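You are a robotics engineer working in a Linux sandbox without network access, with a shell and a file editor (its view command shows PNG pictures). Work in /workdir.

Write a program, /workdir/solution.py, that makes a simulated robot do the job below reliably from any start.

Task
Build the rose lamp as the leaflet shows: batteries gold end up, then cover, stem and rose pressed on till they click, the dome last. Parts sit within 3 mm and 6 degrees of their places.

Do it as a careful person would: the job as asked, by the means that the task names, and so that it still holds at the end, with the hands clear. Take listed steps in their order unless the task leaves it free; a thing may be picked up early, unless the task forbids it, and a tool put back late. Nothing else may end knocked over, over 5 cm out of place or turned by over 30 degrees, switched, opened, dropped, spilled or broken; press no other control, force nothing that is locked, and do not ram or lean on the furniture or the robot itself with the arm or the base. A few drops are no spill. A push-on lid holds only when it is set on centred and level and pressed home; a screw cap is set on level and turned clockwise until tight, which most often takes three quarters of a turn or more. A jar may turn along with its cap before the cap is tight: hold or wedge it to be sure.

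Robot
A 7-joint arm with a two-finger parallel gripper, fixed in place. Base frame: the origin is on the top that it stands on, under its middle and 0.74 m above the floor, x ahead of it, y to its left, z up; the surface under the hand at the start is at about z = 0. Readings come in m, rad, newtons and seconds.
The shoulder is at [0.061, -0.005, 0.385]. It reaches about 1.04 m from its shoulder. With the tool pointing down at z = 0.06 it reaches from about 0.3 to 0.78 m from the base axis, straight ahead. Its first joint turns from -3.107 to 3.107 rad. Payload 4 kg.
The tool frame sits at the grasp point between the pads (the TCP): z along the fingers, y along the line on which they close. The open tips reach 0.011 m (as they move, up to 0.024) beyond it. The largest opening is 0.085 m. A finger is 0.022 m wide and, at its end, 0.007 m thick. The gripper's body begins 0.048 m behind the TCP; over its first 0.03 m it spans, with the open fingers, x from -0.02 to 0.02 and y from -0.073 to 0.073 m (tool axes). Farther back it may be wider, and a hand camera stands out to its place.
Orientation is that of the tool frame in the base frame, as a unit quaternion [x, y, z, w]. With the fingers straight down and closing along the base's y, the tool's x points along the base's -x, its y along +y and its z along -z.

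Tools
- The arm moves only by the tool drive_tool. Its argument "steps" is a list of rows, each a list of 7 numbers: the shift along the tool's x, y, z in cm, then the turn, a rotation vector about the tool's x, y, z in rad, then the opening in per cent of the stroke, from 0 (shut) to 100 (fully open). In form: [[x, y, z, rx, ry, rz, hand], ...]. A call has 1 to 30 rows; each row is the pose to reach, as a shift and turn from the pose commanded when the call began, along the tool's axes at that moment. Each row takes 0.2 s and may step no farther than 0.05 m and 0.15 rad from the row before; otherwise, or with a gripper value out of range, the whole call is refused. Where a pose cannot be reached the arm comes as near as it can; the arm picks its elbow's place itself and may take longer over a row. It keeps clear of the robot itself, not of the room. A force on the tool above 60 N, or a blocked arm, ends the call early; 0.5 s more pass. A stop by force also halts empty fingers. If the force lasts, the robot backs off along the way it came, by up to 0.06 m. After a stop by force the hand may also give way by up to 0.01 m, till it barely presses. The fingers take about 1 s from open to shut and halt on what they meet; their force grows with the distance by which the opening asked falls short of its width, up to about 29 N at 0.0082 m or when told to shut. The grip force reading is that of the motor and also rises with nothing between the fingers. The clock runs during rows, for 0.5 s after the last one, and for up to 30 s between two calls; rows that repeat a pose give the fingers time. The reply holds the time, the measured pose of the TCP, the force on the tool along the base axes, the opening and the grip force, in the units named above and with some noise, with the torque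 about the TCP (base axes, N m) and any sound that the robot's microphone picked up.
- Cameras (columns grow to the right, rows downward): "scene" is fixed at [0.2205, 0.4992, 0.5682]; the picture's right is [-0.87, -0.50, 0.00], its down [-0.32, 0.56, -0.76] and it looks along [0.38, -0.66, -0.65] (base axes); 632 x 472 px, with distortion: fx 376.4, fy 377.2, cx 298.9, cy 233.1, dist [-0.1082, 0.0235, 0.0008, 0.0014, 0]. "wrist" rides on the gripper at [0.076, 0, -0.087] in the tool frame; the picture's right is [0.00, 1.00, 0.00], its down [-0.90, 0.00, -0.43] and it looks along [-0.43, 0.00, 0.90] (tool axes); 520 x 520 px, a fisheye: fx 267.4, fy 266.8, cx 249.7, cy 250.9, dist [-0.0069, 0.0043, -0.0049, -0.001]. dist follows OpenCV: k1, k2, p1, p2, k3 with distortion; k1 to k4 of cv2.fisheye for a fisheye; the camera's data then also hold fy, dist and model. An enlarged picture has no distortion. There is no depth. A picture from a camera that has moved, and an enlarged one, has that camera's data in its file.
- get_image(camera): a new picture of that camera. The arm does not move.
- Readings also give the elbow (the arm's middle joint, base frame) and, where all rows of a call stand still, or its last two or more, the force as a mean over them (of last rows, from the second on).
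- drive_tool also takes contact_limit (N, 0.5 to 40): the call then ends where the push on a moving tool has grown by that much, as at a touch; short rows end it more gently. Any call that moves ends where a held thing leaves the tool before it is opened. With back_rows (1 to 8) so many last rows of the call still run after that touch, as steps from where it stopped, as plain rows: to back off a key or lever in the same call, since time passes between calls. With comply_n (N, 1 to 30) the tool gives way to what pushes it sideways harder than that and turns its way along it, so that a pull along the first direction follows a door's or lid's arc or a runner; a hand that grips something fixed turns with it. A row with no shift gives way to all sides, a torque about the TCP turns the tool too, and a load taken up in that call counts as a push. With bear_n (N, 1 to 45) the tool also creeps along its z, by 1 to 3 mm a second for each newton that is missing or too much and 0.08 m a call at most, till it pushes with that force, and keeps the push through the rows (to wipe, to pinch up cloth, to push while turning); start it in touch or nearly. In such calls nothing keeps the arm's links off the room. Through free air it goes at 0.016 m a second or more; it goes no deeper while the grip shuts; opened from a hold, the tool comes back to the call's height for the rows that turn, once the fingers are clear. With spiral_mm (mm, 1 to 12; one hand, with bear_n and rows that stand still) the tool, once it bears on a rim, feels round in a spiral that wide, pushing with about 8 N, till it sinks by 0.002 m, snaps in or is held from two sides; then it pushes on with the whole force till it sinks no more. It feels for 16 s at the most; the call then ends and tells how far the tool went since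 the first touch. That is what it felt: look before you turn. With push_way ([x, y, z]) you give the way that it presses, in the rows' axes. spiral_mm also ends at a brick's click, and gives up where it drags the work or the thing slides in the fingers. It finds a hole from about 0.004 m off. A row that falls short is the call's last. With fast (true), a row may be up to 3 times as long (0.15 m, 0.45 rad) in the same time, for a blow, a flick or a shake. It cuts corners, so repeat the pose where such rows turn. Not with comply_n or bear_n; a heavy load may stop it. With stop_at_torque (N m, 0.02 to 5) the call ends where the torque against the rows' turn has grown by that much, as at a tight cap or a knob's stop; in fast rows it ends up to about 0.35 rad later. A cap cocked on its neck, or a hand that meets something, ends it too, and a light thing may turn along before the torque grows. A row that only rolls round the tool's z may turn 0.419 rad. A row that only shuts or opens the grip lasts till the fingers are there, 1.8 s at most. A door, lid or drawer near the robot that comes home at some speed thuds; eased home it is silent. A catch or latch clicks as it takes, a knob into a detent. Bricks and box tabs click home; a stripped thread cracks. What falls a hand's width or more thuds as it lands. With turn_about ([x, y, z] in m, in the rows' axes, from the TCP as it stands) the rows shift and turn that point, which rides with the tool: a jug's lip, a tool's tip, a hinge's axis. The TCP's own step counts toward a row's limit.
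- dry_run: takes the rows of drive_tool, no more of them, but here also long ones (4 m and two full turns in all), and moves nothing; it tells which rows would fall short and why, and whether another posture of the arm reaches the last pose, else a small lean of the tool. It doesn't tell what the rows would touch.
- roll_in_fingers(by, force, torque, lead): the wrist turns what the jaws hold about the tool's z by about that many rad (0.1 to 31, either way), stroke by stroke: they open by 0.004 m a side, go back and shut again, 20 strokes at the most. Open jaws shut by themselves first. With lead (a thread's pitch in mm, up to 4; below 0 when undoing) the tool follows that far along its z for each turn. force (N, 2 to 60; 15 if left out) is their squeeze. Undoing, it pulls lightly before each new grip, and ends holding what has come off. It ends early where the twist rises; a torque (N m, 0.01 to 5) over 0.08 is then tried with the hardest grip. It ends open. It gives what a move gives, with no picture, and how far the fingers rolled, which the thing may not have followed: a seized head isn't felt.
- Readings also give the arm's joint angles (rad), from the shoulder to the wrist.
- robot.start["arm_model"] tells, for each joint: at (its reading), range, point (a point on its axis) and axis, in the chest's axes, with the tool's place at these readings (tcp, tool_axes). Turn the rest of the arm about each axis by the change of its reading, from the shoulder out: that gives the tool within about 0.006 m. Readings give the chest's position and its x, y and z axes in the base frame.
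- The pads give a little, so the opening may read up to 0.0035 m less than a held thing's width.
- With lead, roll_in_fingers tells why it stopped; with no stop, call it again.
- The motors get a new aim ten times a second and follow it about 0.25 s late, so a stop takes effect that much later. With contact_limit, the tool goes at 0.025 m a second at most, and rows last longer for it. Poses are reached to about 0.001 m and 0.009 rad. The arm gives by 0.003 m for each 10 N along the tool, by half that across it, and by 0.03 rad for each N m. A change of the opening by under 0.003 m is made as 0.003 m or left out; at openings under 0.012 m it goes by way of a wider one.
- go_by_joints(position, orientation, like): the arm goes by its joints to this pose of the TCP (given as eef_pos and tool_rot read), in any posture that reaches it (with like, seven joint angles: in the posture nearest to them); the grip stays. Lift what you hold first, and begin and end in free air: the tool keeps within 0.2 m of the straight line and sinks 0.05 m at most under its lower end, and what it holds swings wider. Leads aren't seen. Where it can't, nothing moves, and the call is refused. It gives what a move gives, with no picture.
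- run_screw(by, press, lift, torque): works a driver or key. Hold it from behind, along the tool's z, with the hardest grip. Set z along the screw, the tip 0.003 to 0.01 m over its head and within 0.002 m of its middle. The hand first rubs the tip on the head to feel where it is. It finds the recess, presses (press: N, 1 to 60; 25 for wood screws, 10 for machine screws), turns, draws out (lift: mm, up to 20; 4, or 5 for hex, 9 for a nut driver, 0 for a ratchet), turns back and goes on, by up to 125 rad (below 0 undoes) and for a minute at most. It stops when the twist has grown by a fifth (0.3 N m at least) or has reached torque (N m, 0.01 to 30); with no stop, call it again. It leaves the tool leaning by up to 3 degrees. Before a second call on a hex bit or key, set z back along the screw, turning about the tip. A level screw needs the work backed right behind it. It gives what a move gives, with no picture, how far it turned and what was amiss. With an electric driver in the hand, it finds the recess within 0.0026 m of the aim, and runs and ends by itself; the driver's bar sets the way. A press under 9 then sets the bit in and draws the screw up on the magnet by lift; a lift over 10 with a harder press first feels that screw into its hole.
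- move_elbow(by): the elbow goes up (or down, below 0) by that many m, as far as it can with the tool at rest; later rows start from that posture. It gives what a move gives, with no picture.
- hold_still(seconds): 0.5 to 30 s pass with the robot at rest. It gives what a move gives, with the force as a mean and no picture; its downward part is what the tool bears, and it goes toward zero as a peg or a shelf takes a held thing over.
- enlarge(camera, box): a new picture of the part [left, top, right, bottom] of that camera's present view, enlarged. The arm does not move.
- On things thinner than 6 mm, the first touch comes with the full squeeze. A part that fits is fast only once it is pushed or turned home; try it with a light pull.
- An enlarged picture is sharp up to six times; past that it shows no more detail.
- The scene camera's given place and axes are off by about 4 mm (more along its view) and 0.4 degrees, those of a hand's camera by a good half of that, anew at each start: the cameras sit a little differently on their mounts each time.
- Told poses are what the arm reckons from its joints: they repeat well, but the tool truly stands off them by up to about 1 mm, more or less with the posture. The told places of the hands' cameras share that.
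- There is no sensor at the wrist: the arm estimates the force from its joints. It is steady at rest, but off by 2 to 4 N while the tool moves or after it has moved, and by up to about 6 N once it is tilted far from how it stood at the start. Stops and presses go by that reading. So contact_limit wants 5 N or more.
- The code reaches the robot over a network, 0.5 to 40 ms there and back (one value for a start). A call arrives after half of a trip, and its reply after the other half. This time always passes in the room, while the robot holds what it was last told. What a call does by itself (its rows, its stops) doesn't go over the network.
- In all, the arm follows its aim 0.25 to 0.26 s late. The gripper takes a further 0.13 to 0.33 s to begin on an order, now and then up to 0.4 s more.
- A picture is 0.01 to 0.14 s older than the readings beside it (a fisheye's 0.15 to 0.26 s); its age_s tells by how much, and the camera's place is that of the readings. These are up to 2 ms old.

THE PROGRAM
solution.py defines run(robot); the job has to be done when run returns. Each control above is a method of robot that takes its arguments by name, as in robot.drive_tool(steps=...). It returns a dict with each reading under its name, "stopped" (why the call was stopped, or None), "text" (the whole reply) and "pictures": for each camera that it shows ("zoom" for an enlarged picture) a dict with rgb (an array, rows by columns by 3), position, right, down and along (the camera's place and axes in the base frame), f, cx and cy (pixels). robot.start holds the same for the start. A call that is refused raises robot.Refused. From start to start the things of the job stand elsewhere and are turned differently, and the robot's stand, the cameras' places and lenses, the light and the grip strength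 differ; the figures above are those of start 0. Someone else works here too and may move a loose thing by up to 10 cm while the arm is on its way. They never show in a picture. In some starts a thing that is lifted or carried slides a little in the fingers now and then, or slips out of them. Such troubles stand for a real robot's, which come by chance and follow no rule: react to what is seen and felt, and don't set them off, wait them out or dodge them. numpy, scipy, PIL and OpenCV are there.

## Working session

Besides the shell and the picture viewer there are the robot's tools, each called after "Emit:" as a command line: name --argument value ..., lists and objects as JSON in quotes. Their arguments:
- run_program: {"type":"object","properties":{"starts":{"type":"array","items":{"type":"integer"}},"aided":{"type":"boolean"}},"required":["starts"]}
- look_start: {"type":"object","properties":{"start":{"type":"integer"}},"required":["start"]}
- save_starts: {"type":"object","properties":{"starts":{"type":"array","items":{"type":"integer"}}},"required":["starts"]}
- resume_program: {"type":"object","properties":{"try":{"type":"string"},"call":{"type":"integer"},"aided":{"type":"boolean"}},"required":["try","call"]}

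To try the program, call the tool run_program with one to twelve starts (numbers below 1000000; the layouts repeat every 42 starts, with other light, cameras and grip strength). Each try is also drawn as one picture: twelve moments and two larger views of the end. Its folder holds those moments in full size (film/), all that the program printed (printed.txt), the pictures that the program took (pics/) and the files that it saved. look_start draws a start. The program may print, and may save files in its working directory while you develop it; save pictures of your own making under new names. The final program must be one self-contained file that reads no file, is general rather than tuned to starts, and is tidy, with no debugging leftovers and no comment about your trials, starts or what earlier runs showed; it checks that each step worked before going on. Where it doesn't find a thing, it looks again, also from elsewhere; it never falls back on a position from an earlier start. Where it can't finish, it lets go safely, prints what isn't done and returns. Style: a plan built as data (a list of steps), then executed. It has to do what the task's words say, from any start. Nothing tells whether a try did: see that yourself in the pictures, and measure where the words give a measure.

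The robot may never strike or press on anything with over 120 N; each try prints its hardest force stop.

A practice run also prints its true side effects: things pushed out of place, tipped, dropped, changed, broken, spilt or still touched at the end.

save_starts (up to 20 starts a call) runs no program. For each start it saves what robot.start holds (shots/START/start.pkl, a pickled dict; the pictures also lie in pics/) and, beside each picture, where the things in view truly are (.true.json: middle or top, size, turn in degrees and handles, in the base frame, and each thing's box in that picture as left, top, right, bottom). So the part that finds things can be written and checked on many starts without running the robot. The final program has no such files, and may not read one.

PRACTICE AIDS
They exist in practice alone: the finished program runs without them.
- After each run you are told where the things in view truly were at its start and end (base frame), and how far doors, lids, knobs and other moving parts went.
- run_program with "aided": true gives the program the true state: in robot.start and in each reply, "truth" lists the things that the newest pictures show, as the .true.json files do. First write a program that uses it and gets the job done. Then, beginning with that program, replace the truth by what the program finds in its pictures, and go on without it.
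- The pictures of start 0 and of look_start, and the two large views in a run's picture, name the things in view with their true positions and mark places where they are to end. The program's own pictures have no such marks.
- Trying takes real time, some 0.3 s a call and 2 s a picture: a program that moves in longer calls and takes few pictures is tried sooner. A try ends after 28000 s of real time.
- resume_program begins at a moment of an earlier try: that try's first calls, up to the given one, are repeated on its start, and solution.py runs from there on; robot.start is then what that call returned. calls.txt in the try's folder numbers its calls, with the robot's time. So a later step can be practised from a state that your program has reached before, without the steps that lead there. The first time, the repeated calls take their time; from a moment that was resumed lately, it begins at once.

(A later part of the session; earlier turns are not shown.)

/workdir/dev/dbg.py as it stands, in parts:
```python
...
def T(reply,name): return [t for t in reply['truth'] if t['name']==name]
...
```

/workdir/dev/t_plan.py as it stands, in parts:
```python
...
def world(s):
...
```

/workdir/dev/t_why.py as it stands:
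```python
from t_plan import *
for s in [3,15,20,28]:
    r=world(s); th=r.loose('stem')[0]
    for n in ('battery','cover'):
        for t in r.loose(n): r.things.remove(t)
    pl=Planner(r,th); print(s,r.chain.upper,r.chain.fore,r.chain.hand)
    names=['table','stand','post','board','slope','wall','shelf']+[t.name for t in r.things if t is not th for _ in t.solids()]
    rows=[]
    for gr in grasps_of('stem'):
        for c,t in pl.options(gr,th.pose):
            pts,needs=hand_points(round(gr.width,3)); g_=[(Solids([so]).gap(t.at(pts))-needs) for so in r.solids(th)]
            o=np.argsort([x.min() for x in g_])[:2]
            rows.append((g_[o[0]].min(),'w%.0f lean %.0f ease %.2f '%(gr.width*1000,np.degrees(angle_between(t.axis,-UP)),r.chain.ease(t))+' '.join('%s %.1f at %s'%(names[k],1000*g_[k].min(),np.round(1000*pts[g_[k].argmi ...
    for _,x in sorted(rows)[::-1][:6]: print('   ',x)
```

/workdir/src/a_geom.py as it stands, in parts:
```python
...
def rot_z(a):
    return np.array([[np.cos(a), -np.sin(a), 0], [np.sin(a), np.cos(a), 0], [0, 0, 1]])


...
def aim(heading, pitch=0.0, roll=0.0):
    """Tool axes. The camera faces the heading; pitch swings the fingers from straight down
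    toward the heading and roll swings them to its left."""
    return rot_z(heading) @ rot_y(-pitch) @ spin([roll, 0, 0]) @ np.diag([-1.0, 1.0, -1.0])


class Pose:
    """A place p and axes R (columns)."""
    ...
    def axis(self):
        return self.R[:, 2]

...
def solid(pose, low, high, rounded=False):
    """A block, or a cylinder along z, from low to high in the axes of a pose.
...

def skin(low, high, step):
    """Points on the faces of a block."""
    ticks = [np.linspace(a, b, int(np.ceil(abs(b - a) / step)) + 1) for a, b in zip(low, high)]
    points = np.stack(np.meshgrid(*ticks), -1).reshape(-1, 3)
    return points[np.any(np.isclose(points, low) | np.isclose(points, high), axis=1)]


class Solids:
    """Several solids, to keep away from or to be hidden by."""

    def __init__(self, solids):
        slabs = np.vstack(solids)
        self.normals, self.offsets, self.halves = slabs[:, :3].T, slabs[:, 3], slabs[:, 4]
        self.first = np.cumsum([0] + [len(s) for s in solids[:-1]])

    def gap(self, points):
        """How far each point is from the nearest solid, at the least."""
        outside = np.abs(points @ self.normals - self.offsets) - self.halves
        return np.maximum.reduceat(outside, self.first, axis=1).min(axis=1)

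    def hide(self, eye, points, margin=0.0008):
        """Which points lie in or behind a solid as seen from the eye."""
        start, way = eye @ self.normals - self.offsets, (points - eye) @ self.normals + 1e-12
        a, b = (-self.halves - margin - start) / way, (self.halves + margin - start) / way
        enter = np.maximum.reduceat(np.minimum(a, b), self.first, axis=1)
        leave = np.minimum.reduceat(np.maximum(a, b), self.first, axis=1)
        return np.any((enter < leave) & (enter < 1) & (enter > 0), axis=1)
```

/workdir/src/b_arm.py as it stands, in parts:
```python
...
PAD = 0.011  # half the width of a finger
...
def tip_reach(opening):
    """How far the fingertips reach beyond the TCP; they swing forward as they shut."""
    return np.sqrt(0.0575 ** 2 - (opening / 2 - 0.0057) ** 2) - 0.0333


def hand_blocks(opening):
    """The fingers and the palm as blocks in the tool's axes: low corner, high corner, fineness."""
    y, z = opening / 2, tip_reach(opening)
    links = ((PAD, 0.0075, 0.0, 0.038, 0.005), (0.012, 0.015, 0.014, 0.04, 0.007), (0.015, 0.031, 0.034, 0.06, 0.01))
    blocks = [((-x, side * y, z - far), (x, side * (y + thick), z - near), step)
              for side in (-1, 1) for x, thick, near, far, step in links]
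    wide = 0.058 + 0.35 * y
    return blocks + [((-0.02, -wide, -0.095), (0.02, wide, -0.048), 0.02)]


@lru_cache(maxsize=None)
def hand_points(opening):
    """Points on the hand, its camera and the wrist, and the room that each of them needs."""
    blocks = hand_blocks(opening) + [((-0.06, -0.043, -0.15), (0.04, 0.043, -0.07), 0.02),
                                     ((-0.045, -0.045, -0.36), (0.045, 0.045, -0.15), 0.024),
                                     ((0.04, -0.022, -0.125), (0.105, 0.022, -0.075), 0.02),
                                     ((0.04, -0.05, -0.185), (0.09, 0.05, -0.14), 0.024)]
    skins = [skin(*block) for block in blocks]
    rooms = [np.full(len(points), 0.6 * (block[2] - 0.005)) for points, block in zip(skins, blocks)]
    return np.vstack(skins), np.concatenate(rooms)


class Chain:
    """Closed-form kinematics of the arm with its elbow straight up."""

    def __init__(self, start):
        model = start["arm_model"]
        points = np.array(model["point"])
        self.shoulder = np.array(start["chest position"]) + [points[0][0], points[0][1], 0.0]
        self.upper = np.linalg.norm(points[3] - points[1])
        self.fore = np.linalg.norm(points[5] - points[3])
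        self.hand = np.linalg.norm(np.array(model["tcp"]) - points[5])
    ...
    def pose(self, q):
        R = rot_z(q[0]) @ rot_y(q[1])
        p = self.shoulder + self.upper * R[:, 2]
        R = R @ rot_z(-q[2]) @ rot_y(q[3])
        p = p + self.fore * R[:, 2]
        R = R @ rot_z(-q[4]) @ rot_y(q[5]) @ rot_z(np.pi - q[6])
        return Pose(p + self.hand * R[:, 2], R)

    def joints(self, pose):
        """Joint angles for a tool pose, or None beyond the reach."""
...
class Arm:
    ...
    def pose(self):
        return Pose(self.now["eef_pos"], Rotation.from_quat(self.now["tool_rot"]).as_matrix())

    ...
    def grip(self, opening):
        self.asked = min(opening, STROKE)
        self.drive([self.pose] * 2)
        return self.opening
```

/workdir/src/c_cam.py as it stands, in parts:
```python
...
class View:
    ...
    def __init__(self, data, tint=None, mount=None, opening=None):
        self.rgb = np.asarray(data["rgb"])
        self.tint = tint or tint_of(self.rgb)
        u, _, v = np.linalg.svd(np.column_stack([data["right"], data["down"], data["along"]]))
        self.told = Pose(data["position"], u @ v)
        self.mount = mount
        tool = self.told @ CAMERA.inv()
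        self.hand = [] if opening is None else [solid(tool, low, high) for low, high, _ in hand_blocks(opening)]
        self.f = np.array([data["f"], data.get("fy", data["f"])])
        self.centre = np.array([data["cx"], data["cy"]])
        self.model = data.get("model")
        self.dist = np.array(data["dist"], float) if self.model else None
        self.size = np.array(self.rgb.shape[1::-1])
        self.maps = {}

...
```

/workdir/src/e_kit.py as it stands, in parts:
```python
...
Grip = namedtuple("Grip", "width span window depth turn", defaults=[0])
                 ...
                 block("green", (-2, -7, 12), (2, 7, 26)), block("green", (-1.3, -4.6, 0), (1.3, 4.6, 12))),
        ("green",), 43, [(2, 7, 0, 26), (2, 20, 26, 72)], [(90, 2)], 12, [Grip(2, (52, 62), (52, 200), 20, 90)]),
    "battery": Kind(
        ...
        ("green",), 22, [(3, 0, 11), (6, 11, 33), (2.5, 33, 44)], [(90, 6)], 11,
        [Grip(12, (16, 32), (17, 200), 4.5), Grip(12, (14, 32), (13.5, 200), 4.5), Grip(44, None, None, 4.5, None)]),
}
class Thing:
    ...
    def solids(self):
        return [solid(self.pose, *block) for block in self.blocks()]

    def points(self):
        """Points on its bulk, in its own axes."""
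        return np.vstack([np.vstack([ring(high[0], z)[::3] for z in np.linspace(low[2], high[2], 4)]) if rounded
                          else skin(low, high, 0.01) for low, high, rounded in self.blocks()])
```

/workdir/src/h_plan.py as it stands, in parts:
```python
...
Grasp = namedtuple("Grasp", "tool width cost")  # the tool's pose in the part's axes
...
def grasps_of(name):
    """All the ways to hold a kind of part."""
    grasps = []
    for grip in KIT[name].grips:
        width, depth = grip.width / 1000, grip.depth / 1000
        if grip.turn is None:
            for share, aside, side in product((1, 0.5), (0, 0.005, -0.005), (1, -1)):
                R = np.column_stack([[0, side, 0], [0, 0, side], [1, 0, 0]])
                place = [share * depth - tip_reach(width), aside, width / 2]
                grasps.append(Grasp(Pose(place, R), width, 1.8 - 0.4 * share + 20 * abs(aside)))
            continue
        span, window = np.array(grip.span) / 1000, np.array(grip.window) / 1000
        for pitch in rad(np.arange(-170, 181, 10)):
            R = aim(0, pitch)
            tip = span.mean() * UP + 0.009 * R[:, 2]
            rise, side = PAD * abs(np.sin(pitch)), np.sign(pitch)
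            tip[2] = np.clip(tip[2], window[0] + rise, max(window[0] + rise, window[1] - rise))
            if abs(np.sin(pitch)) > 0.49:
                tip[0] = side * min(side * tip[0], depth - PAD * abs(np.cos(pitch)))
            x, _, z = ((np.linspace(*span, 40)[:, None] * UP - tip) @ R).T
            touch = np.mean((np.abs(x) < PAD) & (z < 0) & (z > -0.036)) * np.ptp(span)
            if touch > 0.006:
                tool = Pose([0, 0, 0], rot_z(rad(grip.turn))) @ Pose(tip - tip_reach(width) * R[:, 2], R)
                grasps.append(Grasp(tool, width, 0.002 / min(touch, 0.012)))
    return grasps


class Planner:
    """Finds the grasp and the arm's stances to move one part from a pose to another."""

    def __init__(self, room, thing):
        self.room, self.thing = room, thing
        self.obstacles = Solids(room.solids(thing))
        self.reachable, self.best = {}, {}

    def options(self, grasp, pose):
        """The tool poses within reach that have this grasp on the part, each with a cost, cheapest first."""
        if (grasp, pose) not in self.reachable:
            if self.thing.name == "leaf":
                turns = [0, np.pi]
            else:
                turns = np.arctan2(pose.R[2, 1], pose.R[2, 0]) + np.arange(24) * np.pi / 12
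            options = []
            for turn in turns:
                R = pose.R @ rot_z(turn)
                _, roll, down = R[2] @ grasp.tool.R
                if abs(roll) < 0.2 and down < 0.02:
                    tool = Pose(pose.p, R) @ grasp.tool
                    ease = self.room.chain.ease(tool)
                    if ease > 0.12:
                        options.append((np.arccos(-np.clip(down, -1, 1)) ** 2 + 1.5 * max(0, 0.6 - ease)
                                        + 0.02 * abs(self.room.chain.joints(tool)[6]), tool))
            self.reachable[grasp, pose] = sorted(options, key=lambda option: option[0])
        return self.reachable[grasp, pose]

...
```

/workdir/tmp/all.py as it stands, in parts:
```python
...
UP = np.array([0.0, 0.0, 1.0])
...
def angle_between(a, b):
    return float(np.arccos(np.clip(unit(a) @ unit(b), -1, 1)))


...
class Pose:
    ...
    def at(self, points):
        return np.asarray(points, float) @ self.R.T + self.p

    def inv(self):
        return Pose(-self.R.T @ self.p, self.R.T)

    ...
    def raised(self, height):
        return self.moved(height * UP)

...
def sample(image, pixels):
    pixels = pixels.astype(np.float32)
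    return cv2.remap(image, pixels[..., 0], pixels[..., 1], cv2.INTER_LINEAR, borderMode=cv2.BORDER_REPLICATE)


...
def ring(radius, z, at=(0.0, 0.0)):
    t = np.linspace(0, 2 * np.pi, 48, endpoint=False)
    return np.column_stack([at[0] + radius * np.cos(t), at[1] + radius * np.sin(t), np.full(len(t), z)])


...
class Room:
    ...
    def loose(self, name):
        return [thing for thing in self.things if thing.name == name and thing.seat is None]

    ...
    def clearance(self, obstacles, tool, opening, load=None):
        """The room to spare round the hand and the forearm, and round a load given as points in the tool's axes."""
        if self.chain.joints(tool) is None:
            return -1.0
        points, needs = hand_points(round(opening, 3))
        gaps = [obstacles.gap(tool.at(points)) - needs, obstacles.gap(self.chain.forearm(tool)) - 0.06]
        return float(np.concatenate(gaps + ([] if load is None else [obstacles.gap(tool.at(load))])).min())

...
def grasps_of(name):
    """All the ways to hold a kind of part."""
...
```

View /workdir/tmp/a.png

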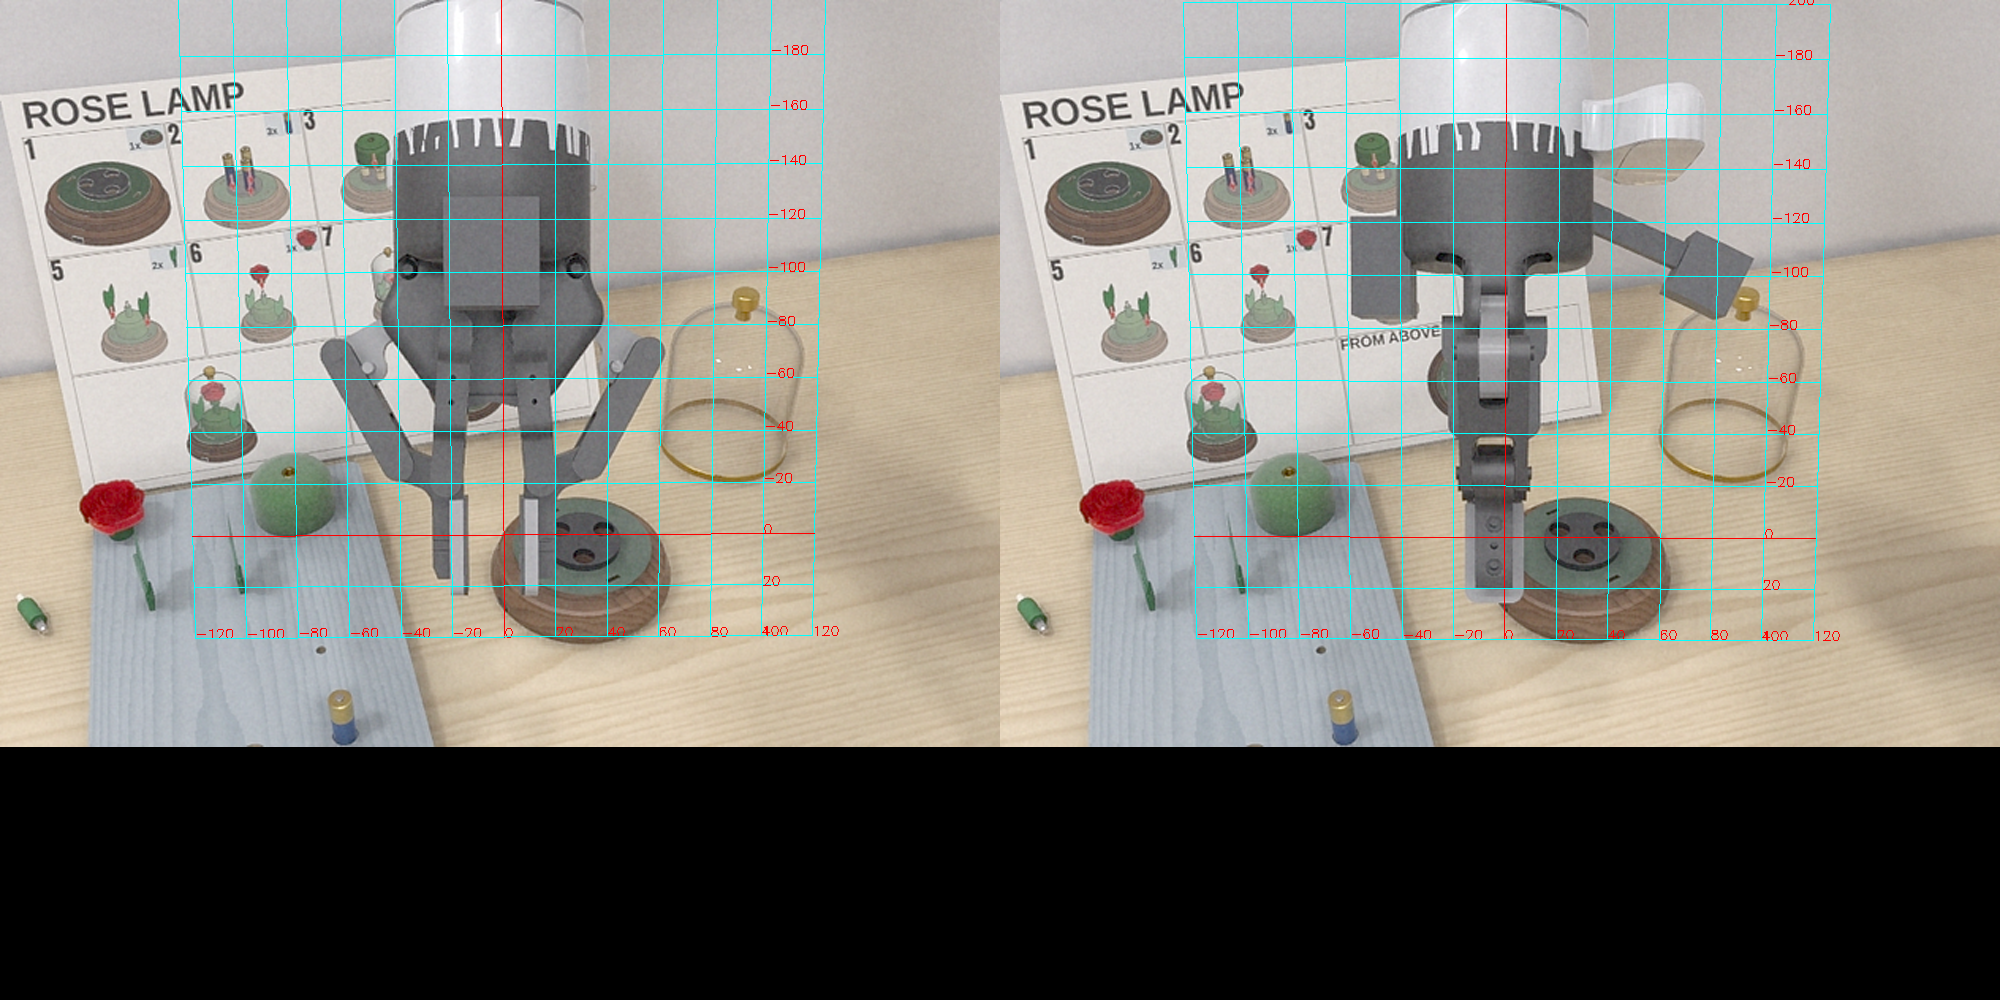

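```bash
cd /workdir && python3 - <<'EOF'
import re
p='src/a_geom.py'; s=open(p).read()
a=s.index('def skin('); b=s.index('class Solids')
s=s[:a]+'''def skin(front, back, step, rounded=False):
    """Points on a tapering block, or a cone, between two rectangles (x from, x to, y from, y to, z)."""
    front, back = np.array(front, float), np.array(back, float)
    points = []
    for x0, x1, y0, y1, z in np.linspace(front, back, 1 + int(np.ceil(abs(front[4] - back[4]) / step))):
        u, v = (a.ravel() for a in np.meshgrid(*[np.linspace(-1, 1, 1 + int(np.ceil(abs(size) / step)))
                                                 for size in (x1 - x0, y1 - y0)]))
        out = np.maximum(np.abs(u), np.abs(v))
        if rounded:
            u, v = np.array([u, v]) * out / np.maximum(np.hypot(u, v), 1e-9)
        layer = np.column_stack([x0 + (x1 - x0) * (u + 1) / 2, y0 + (y1 - y0) * (v + 1) / 2, np.full(len(u), z)])
        points.append(layer[out == 1] if points else layer)
    return np.vstack(points)


'''+s[b:]
open(p,'w').write(s)

p='src/b_arm.py'; s=open(p).read()
a=s.index('def hand_blocks('); b=s.index('class Chain')
s=s[:a]+'''def hand_blocks(opening):
    """What the camera sees of the fingers and the palm, as blocks in the tool's axes."""
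    y, z = opening / 2, tip_reach(opening)
    links = ((PAD, 0.007, 0.0, 0.038), (0.009, 0.014, 0.006, 0.04), (0.015, 0.031, 0.036, 0.06))
    blocks = [((-x, side * y, z - far), (x, side * (y + thick), z - near))
              for side in (-1, 1) for x, thick, near, far in links]
    return blocks + [((-0.02, -0.073, -0.095), (0.02, 0.073, -0.048))]


@lru_cache(maxsize=None)
def hand_points(opening):
    """Points on the hand, its camera and the wrist, and the room that each of them needs (drawn in mm)."""
    y, z = 500 * opening, 1000 * tip_reach(opening)
    wide = 63 + 0.25 * y
    finger = [(skin((-11, 11, y, y + 7, z), (-11, 11, y, y + 7, z - 38), 5), 0),
              (skin((-7.5, 7.5, y + 7, y + 13, z - 6.5), (-13.5, 13.5, y + 7, y + 32, z - 45), 6), 0),
              (skin((-14, 14, y, y + 32, z - 45), (-20, 20, 0, wide, -70), 9), 1),
              (skin((-20, 20, 0, wide, -70), (-20, 20, 0, wide - 8, -88), 10), 1)]
    parts = finger + [(points * [1, -1, 1], room) for points, room in finger] + [
        (skin((-12, 12, -20, 20, -48), (-38, 38, -40, 40, -100), 9, True), 1),
        (skin((-38, 38, -38, 38, -100), (-38, 38, -38, 38, -200), 14, True), 3),
        (skin((-42, 42, -42, 42, -200), (-50, 50, -50, 50, -360), 22, True), 8),
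        (skin((-55, -30, -18, 18, -84), (-55, -30, -18, 18, -121), 10), 1),
        (skin((72, 90, -15, 15, -83), (58, 98, -15, 15, -100), 9), 2),
        (skin((50, 98, -15, 15, -105), (33, 85, -15, 15, -125), 12), 2),
        (skin((33, 79, -46, 46, -132), (33, 79, -46, 46, -173), 14), 3)]
    return (np.vstack([points for points, _ in parts]) / 1000,
            np.concatenate([np.full(len(points), room / 1000) for points, room in parts]))


'''+s[b:]
open(p,'w').write(s)

p='src/c_cam.py'; s=open(p).read()
s=s.replace("[solid(tool, low, high) for low, high, _ in hand_blocks(opening)]","[solid(tool, *corners) for corners in hand_blocks(opening)]")
open(p,'w').write(s)

p='src/e_kit.py'; s=open(p).read()
s=s.replace('''        return np.vstack([np.vstack([ring(high[0], z)[::3] for z in np.linspace(low[2], high[2], 4)]) if rounded
                          else skin(low, high, 0.01) for low, high, rounded in self.blocks()])''','''        return np.vstack([skin((-x, x, -y, y, low[2]), (-x, x, -y, y, z), 0.012, rounded)
                          for low, (x, y, z), rounded in self.blocks()])''')
s=s.replace('[(2, 7, 0, 26), (2, 20, 26, 72)]','[(2, 7, 0, 26), (3, 20, 26, 62), (3, 17, 62, 72)]')
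s=s.replace('''        [Grip(12, (16, 32), (17, 200), 4.5), Grip(12, (14, 32), (13.5, 200), 4.5), Grip(44, None, None, 4.5, None)]),''','''        [Grip(12, (16, 32), (17, 200), 4.5), Grip(12, (14, 32), (13.5, 200), 4.5), Grip(12, (14, 32), (13.5, 200), 2.5),
         Grip(44, None, None, 4.5, None)]),''')
open(p,'w').write(s)

p='src/h_plan.py'; s=open(p).read()
s=s.replace('''            if self.thing.name == "leaf":
                turns = [0, np.pi]
            else:
                turns = np.arctan2(pose.R[2, 1], pose.R[2, 0]) + np.arange(24) * np.pi / 12
            options = []
            for turn in turns:
                R = pose.R @ rot_z(turn)
                _, roll, down = R[2] @ grasp.tool.R
                if abs(roll) < 0.2 and down < 0.02:
                    tool = Pose(pose.p, R) @ grasp.tool
                    ease = self.room.chain.ease(tool)
                    if ease > 0.12:
                        options.append((np.arccos(-np.clip(down, -1, 1)) ** 2 + 1.5 * max(0, 0.6 - ease)
                                        + 0.02 * abs(self.room.chain.joints(tool)[6]), tool))
''','''            if self.thing.name == "leaf":
                turns = turns_about_z(2)
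            else:
                turns = rot_z(np.arctan2(pose.R[2, 1], pose.R[2, 0])) @ turns_about_z(24 if abs(pose.axis[2]) > 0.9 else 72)
            turned = pose.R @ turns
            _, roll, down = (turned[:, 2] @ grasp.tool.R).T
            options = []
            for k in np.flatnonzero((np.abs(roll) < 0.3) & (down < 0.02)):
                tool = Pose(pose.p, turned[k]) @ grasp.tool
                ease = self.room.chain.ease(tool)
                if ease > 0.1:
                    options.append((np.arccos(-np.clip(down[k], -1, 1)) ** 2 + 2 * abs(roll[k]) + 1.5 * max(0, 0.6 - ease), tool))
''')
s=s.replace('''class Planner:''','''@lru_cache(maxsize=None)
def turns_about_z(count):
    return np.array([rot_z(2 * np.pi * k / count) for k in range(count)])


class Planner:''')
s=s.replace("grasps.append(Grasp(tool, width, 0.002 / min(touch, 0.012)))","grasps.append(Grasp(tool, width, 0.002 / min(touch, 0.012) + 0.3 * max(0, 4.5 - grip.depth)))")
open(p,'w').write(s)
EOF
cd dev; python3 -c "
from t_plan import *
print(len(hand_points(0.02)[0]))
r=world(3); o=Solids(r.solids()); T=Pose([.5,.1,.2],aim(3.))
t0=time.time()
for i in range(200): r.clearance(o,T,0.02)
print((time.time()-t0)/200); t0=time.time()
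for i in range(200): r.chain.ease(T)
print((time.time()-t0)/200)
"; sed -i 's/for s in \[3,15,20,28\]/for s in eval(sys.argv[1])/; s/\[:6\]: print/[:4]: print/' t_why.py; python3 t_why.py '[3,12,15,19,20,24,25,28]'
```

```text
1847
0.0076926970481872555
8.376717567443848e-05
3 0.4208552007519926 0.31441960816717524 0.3095003231016084
    w44 lean 15 ease 0.17 table 2.3 at [11. 22. 22.] leaf 7.8 at [ 72.  15. -83.]
    w44 lean 15 ease 0.17 table 2.3 at [-11.  22.  22.] leaf 14.1 at [-55.  -9. -84.]
    w44 lean 20 ease 0.44 table 1.8 at [-11.  22.  22.] leaf 7.2 at [-55. -18. -84.]
    w44 lean 20 ease 0.27 table 1.8 at [11. 22. 22.] leaf 6.6 at [  98.   -8. -100.]
12 0.4208370230861349 0.31438759517512777 0.30950008077543373
    w44 lean 15 ease 0.13 table 2.3 at [11. 22. 22.] leaf 12.5 at [ 72.  15. -83.]
    w44 lean 15 ease 0.13 table 2.3 at [-11.  22.  22.] leaf 14.1 at [-55. -18. -84.]
    w44 lean 20 ease 0.40 table 1.8 at [11. 22. 22.] leaf 6.6 at [  98.   15. -100.]
    w44 lean 20 ease 0.40 table 1.8 at [-11.  22.  22.] leaf 7.2 at [-55. -18. -84.]
15 0.4207810594596672 0.31436903473465705 0.3095002584813137
    w44 lean 10 ease 0.23 table 2.7 at [-11.  22.  22.] board 2.8 at [-9. 40.  4.]
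    w44 lean 10 ease 0.18 table 2.7 at [11. 22. 22.] board 2.8 at [  9. -40.   4.]
    w44 lean 15 ease 0.48 board 1.8 at [-9. 40.  4.] table 2.3 at [-11.  22.  22.]
    w44 lean 15 ease 0.23 board 1.8 at [  9. -40.   4.] table 2.3 at [11. 22. 22.]
19 0.42079840779166455 0.31434931207177785 0.30950161550466904
    w44 lean 10 ease 0.33 board 2.3 at [-9. 40.  4.] table 2.7 at [-11.  22.  22.]
    w44 lean 15 ease 0.55 board 1.6 at [-9. 40.  4.] table 2.3 at [-11.  22.  22.]
    w12 lean 22 ease 0.14 table 1.3 at [-11.  13.  24.] board 3.3 at [ 5. 24.  7.]
    w12 lean 22 ease 0.14 table 1.3 at [ 11. -13.  24.] board 3.3 at [ -5. -24.   7.]
20 0.4208291814976713 0.3144376885807425 0.30950016155084636
    w12 lean 22 ease 0.36 table 1.3 at [11. 13. 24.] board 1.3 at [  8. -22.  12.]
    w12 lean 22 ease 0.36 table 1.3 at [-11. -13.  24.] board 1.3 at [-8. 22. 12.]
    w12 lean 14 ease 0.23 board 1.1 at [ 8. 19. 18.] table 1.3 at [-11. -13.  24.]
    w12 lean 14 ease 0.23 board 1.1 at [ -8. -19.  18.] table 1.3 at [11. 13. 24.]
24 0.42083836564647953 0.31452548386418544 0.3095003231016084
    w44 lean 10 ease 0.33 board 2.3 at [-9. 40.  4.] table 2.7 at [-11.  22.  22.]
    w44 lean 10 ease 0.33 board 2.3 at [  9. -40.   4.] table 2.7 at [11. 22. 22.]
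    w12 lean 11 ease 0.34 leaf 2.3 at [ 19.  60. -62.] table 2.4 at [11. 13. 24.]
    w12 lean 11 ease 0.34 leaf 2.3 at [-19. -60. -62.] table 2.4 at [-11. -13.  24.]
25 0.420814923689738 0.3143676032927057 0.30950016155084636
    w44 lean 15 ease 0.38 table 2.3 at [-11.  22.  22.] board 12.8 at [-11.  46.  -7.]
    w44 lean 15 ease 0.17 table 2.3 at [11. 22. 22.] leaf 7.8 at [ 72.   0. -83.]
    w44 lean 10 ease 0.13 table 1.9 at [11. 22. 22.] board 12.0 at [ 11. -46.  -7.]
    w44 lean 10 ease 0.13 table 1.9 at [-11.  22.  22.] board 12.0 at [-11.  46.  -7.]
28 0.420757626193513 0.31442439472789 0.30950003231017603
    w12 lean 30 ease 0.45 table 0.4 at [11. 13. 24.] slope 7.5 at [ 11. -13.  24.]
    w12 lean 30 ease 0.45 table 0.4 at [-11. -13.  24.] slope 7.5 at [-11.  13.  24.]
    w12 lean 21 ease 0.13 table 0.4 at [11. 13. 24.] slope 6.6 at [ 11. -13.  24.]
    w12 lean 21 ease 0.13 table 0.4 at [-11. -13.  24.] slope 6.6 at [-11.  13.  24.]
```

```bash
cd /workdir && python3 - <<'EOF'
p='src/a_geom.py'; s=open(p).read()
a=s.index('class Solids')
s=s[:a]+'''class Solids:
    """Several solids, to keep away from or to be hidden by."""

    def __init__(self, solids):
        slabs = np.array([np.resize(s, (7, 5)) for s in solids], np.float32)
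        self.normals, self.offsets, self.halves = slabs[..., :3], slabs[..., 3:4], slabs[..., 4:]

    def gap(self, points):
        """How far each point is from the nearest solid, at the least."""
        outside = self.normals @ points.T.astype(np.float32)
        outside -= self.offsets
        np.abs(outside, out=outside)
        outside -= self.halves
        return outside.max(axis=1).min(axis=0)

    def hide(self, eye, points, margin=0.0008):
        """Which points lie in or behind a solid as seen from the eye."""
        start, way = self.normals @ eye[:, None] - self.offsets, self.normals @ (points - eye).T + 1e-12
        a, b = (-self.halves - margin - start) / way, (self.halves + margin - start) / way
        enter, leave = np.minimum(a, b).max(axis=1), np.maximum(a, b).min(axis=1)
        return np.any((enter < leave) & (enter < 1) & (enter > 0), axis=0)
'''
open(p,'w').write(s)
EOF
cd dev; python3 -c "
from t_plan import *
r=world(3); o=Solids(r.solids()); T=Pose([.5,.1,.2],aim(3.))
t0=time.time()
for i in range(200): c=r.clearance(o,T,0.02)
print((time.time()-t0)/200,c,o.normals.shape)
"; sed -i 's/astype(np.float32)$/astype(np.float32)/' ../src/a_geom.py; (timeout 560 python3 t_plan.py 'range(0,16)' 1.3 > ../tmp/plan1.txt 2>&1 &); timeout 560 python3 t_plan.py 'range(16,31)' 1.3 > ../tmp/plan2.txt 2>&1; sleep 10; cat ../tmp/plan1.txt ../tmp/plan2.txt
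```

```text
0.0035209810733795167 0.10380536317825317 (29, 7, 3)
0 stem r 0.77 0.36 rest tilt 90 w12 [c0.2 pitch -10 ease 0.51 op 16] [c0.0 pitch -10 ease 0.80 op 16]
0 stem r 0.67 1.50 seat w12 [c0.8 pitch -50 ease 0.62 op 16] [c0.5 pitch 40 ease 0.65 op 16]
0 time 22
3 stem r 0.86 2.07 rest tilt 90 w44 [c0.4 pitch -20 ease 0.44 op 16] [c0.0 pitch -0 ease 0.63 op 16]
3 stem r 0.64 1.53 seat w12 [c0.5 pitch -40 ease 0.64 op 16] [c0.8 pitch 50 ease 0.78 op 16]
3 time 20
4 stem r 0.72 2.38 seat w12 [c0.7 pitch -20 ease 0.62 op 7] [c1.5 pitch 70 ease 0.65 op 16]
7 stem r 0.80 2.03 rest tilt 90 w44 [c0.2 pitch -15 ease 0.48 op 16] [c0.1 pitch 10 ease 0.57 op 16]
7 stem r 0.50 1.82 seat w12 [c0.8 pitch -40 ease 0.41 op 16] [c0.8 pitch 50 ease 0.74 op 16]
7 time 24
9 stem r 0.82 1.76 rest tilt 90 w12 [c0.8 pitch -20 ease 0.28 op 16] [c0.1 pitch -20 ease 0.82 op 16]
9 stem r 0.64 1.53 seat w12 [c0.5 pitch -40 ease 0.64 op 16] [c0.8 pitch 50 ease 0.64 op 16]
9 time 24
10 stem r 0.83 2.15 seat w12 [c0.8 pitch -30 ease 0.58 op 16] [c1.1 pitch 60 ease 0.64 op 16]
12 stem r 0.84 2.11 rest tilt 90 w44 [c0.4 pitch -25 ease 0.45 op 16] [c0.0 pitch 0 ease 0.63 op 16]
12 stem r 0.64 1.53 seat w12 [c0.5 pitch -40 ease 0.67 op 16] [c0.8 pitch 50 ease 0.65 op 16]
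12 time 19
13 stem r 0.70 0.20 rest tilt 90 w12 [c0.0 pitch -0 ease 0.58 op 16] [c0.0 pitch -0 ease 0.67 op 16]
13 stem r 0.67 1.50 seat w12 [c0.8 pitch -50 ease 0.62 op 16] [c0.5 pitch 40 ease 0.86 op 16]
13 time 19
15 stem r 0.82 2.57 rest tilt 90 w44 [c1.1 pitch 10 ease 0.18 op 7] [c0.0 pitch 5 ease 0.77 op 16]
15 stem r 0.64 1.53 seat w12 [c0.5 pitch -40 ease 0.64 op 16] [c0.8 pitch 50 ease 0.73 op 16]
15 time 21
17 stem r 0.72 0.96 rest tilt 90 w12 [c0.0 pitch -10 ease 0.61 op 16] [c0.8 pitch -10 ease 0.11 op 16]
17 stem r 0.51 2.05 seat w12 [c0.7 pitch -30 ease 0.34 op 16] [c1.1 pitch 60 ease 0.76 op 16]
17 time 19
19 stem r 0.81 2.54 rest tilt 90 w44 [c0.8 pitch -15 ease 0.55 op 16] [c0.0 pitch 5 ease 0.60 op 16]
19 stem r 0.57 1.59 seat w12 [c0.5 pitch -40 ease 0.56 op 16] [c0.8 pitch 50 ease 0.75 op 16]
19 time 22
20 stem NO MOVE
20 time 18
21 stem r 0.74 1.80 rest tilt 90 w44 [c0.3 pitch 0 ease 0.40 op 16] [c0.0 pitch 0 ease 0.62 op 16]
21 stem r 0.64 1.53 seat w12 [c0.5 pitch -40 ease 0.67 op 16] [c0.8 pitch 50 ease 0.65 op 16]
21 rose r 0.82 1.42 rest tilt 90 w43 [c0.8 pitch -50 ease 0.67 op 16] [c0.5 pitch 40 ease 0.61 op 16]
21 rose r 0.64 1.42 seat w43 [c0.5 pitch -40 ease 0.63 op 16] [c0.8 pitch 50 ease 0.61 op 16]
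21 time 28
22 stem r 0.81 0.77 rest tilt 90 w12 [c0.3 pitch -30 ease 0.58 op 16] [c0.3 pitch -30 ease 0.61 op 16]
22 stem r 0.57 1.59 seat w12 [c0.5 pitch -40 ease 0.56 op 16] [c0.8 pitch 50 ease 0.74 op 16]
22 time 24
23 stem r 0.53 2.18 seat w12 [c0.3 pitch 30 ease 0.56 op 16] [c1.6 pitch -60 ease 0.29 op 16]
23 rose r 0.83 1.42 rest tilt 90 w43 [c0.8 pitch -50 ease 0.60 op 16] [c0.5 pitch 40 ease 0.64 op 16]
23 rose r 0.57 1.47 seat w43 [c0.5 pitch -40 ease 0.56 op 16] [c0.8 pitch 50 ease 0.66 op 16]
24 stem r 0.80 1.84 rest tilt 90 w12 [c1.1 pitch -0 ease 0.37 op 16] [c0.0 pitch -0 ease 0.61 op 16]
24 stem r 0.66 1.50 seat w12 [c0.8 pitch -50 ease 0.60 op 16] [c0.5 pitch 40 ease 0.88 op 16]
24 time 24
25 stem r 0.84 4.18 seat w12 [c1.4 pitch -10 ease 0.26 op 16] [c1.9 pitch 80 ease 0.66 op 16]
25 time 19
27 stem r 0.53 2.38 seat w12 [c0.4 pitch 30 ease 0.54 op 16] [c1.7 pitch -60 ease 0.17 op 16]
28 stem NO MOVE
30 stem r 0.79 3.80 seat w12 [c0.8 pitch -10 ease 0.19 op 16] [c2.2 pitch 80 ease 0.45 op 16]
30 time 17
```

```bash
cd /workdir/dev && cat > t_why.py <<'EOF'
from t_plan import *
for s in eval(sys.argv[1]):
    r=world(s); th=r.loose('stem')[0]
    for n in ('battery','cover'):
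        for t in r.loose(n): r.things.remove(t)
    pl=Planner(r,th); print(s,[(t.name,np.round(r.board.inv().at(t.centre)[:2],3)) for t in r.things])
    names=['table','stand','post','board','slope','wall','shelf']+[t.name for t in r.things if t is not th for _ in t.solids()]
    rows=[]
    for gr in grasps_of('stem'):
        for c,t in pl.options(gr,th.pose):
            pts,needs=hand_points(round(gr.width,3)); g_=[(Solids([so]).gap(t.at(pts))-needs) for so in r.solids(th)]
            if min(x.min() for x in g_)<-0.003: continue
            pts,needs=hand_points(round(gr.width+.007,3)); h_=[(Solids([so]).gap(t.raised(.003).at(pts))-needs) for so in r.solids(th)]
            o=np.argsort([x.min() for x in g_])[:2]; k2=np.argmin([x.min() for x in h_])
            rows.append((g_[o[0]].min(),'w%.0f lean %.0f roll %.0f ease %.2f '%(gr.width*1000,np.degrees(angle_between(t.axis,-UP)),np.degrees(t.R[2,1]),r.chain.ease(t))+' '.join('%s %.1f'%(names[k],1000*g_[k].min()) for k in o)+' | open: %s %.1f at %s'%(names[k2],1000*h_[k2].min(),np.round(1000*pts[h_[k2].argmin()]))))
    for _,x in sorted(set(rows))[::-1][:24:2]: print('   ',x)
EOF
python3 t_why.py '[20,28]'; python3 - <<'EOF'
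import cv2,numpy as np
a=[cv2.imread(f'/workdir/shots/{s}/pics/000_scene.png') for s in (20,28)]
cv2.imwrite('/workdir/tmp/a.png',np.hstack([cv2.resize(x[100:400,0:400],None,fx=2,fy=2) for x in a]))
EOF
```

```text
20 [('base', array([ 0.225, -0.046])), ('dome', array([0.411, 0.118])), ('rose', array([-0.123,  0.082])), ('leaf', array([-0.06,  0.03])), ('leaf', array([-0.   ,  0.031])), ('stem', array([-0.119,  0.034]))]
    w12 lean 22 roll 10 ease 0.36 table 1.3 board 1.3 | open: board -0.2 at [-8. 22. 18.]
    w12 lean 14 roll 10 ease 0.23 board 1.1 table 1.3 | open: board -0.5 at [-8. 22. 18.]
    w12 lean 11 roll 5 ease 0.49 board -0.4 table 2.4 | open: board -2.4 at [-8. 22. 18.]
    w12 lean 21 roll 5 ease 0.57 board -0.5 table 2.4 | open: board -2.1 at [-8. 22. 18.]
    w12 lean 5 roll 5 ease 0.34 board -0.6 table 2.4 | open: board -2.9 at [-2. 22. 18.]
    w12 lean 31 roll 10 ease 0.43 table -0.7 board -0.7 | open: board -2.2 at [-8. 22. 18.]
    w12 lean 22 roll 10 ease 0.36 table -0.7 board -0.6 | open: board -2.2 at [-8. 22. 18.]
    w12 lean 14 roll 10 ease 0.23 table -0.7 board -0.6 | open: board -2.3 at [-8. 22. 18.]
    w12 lean 14 roll -10 ease 0.23 table -0.7 board -0.6 | open: board -2.3 at [  8. -22.  18.]
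    w12 lean 31 roll 10 ease 0.43 board -0.7 table -0.7 | open: board -2.2 at [-8. 22. 18.]
    w12 lean 41 roll 10 ease 0.46 board -0.8 table -0.7 | open: board -2.3 at [-8. 22. 18.]
    w12 lean 41 roll 10 ease 0.46 board -0.9 table -0.7 | open: board -2.3 at [-8. 22. 18.]
28 [('base', array([ 0.208, -0.095])), ('dome', array([0.399, 0.125])), ('rose', array([-0.147, -0.056])), ('leaf', array([-0.06 ,  0.031])), ('leaf', array([0.  , 0.03])), ('stem', array([-0.139,  0.14 ]))]
    w12 lean 30 roll 5 ease 0.45 table 0.4 slope 7.5 | open: table 3.2 at [-11. -16.  24.]
    w12 lean 21 roll 5 ease 0.13 table 0.4 slope 6.6 | open: table 3.2 at [-11. -16.  24.]
    w12 lean 30 roll 0 ease 0.29 slope -0.3 table 1.5 | open: slope 0.7 at [ 20. -65. -70.]
    w12 lean 40 roll 5 ease 0.40 slope -0.6 table 0.4 | open: slope 0.5 at [-20.  65. -70.]
    w12 lean 41 roll 10 ease 0.28 table -0.7 board 3.1 | open: table 1.8 at [-11. -16.  24.]
    w12 lean 31 roll 10 ease 0.36 table -0.7 board 6.5 | open: table 1.8 at [-11. -16.  24.]
    w12 lean 22 roll 10 ease 0.34 table -0.7 slope 7.1 | open: table 1.8 at [-11. -16.  24.]
    w12 lean 22 roll -10 ease 0.34 table -0.7 slope 7.1 | open: table 1.8 at [11. 16. 24.]
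    w12 lean 42 roll 15 ease 0.19 table -1.7 board 1.0 | open: table 0.5 at [-11. -16.  24.]
    w12 lean 33 roll 15 ease 0.22 table -1.7 board 3.4 | open: table 0.5 at [-11. -16.  24.]
    w12 lean 25 roll 15 ease 0.46 table -1.7 board 6.8 | open: table 0.5 at [-11. -16.  24.]
    w12 lean 25 roll -15 ease 0.46 table -1.7 board 6.8 | open: table 0.5 at [11. 16. 24.]
```

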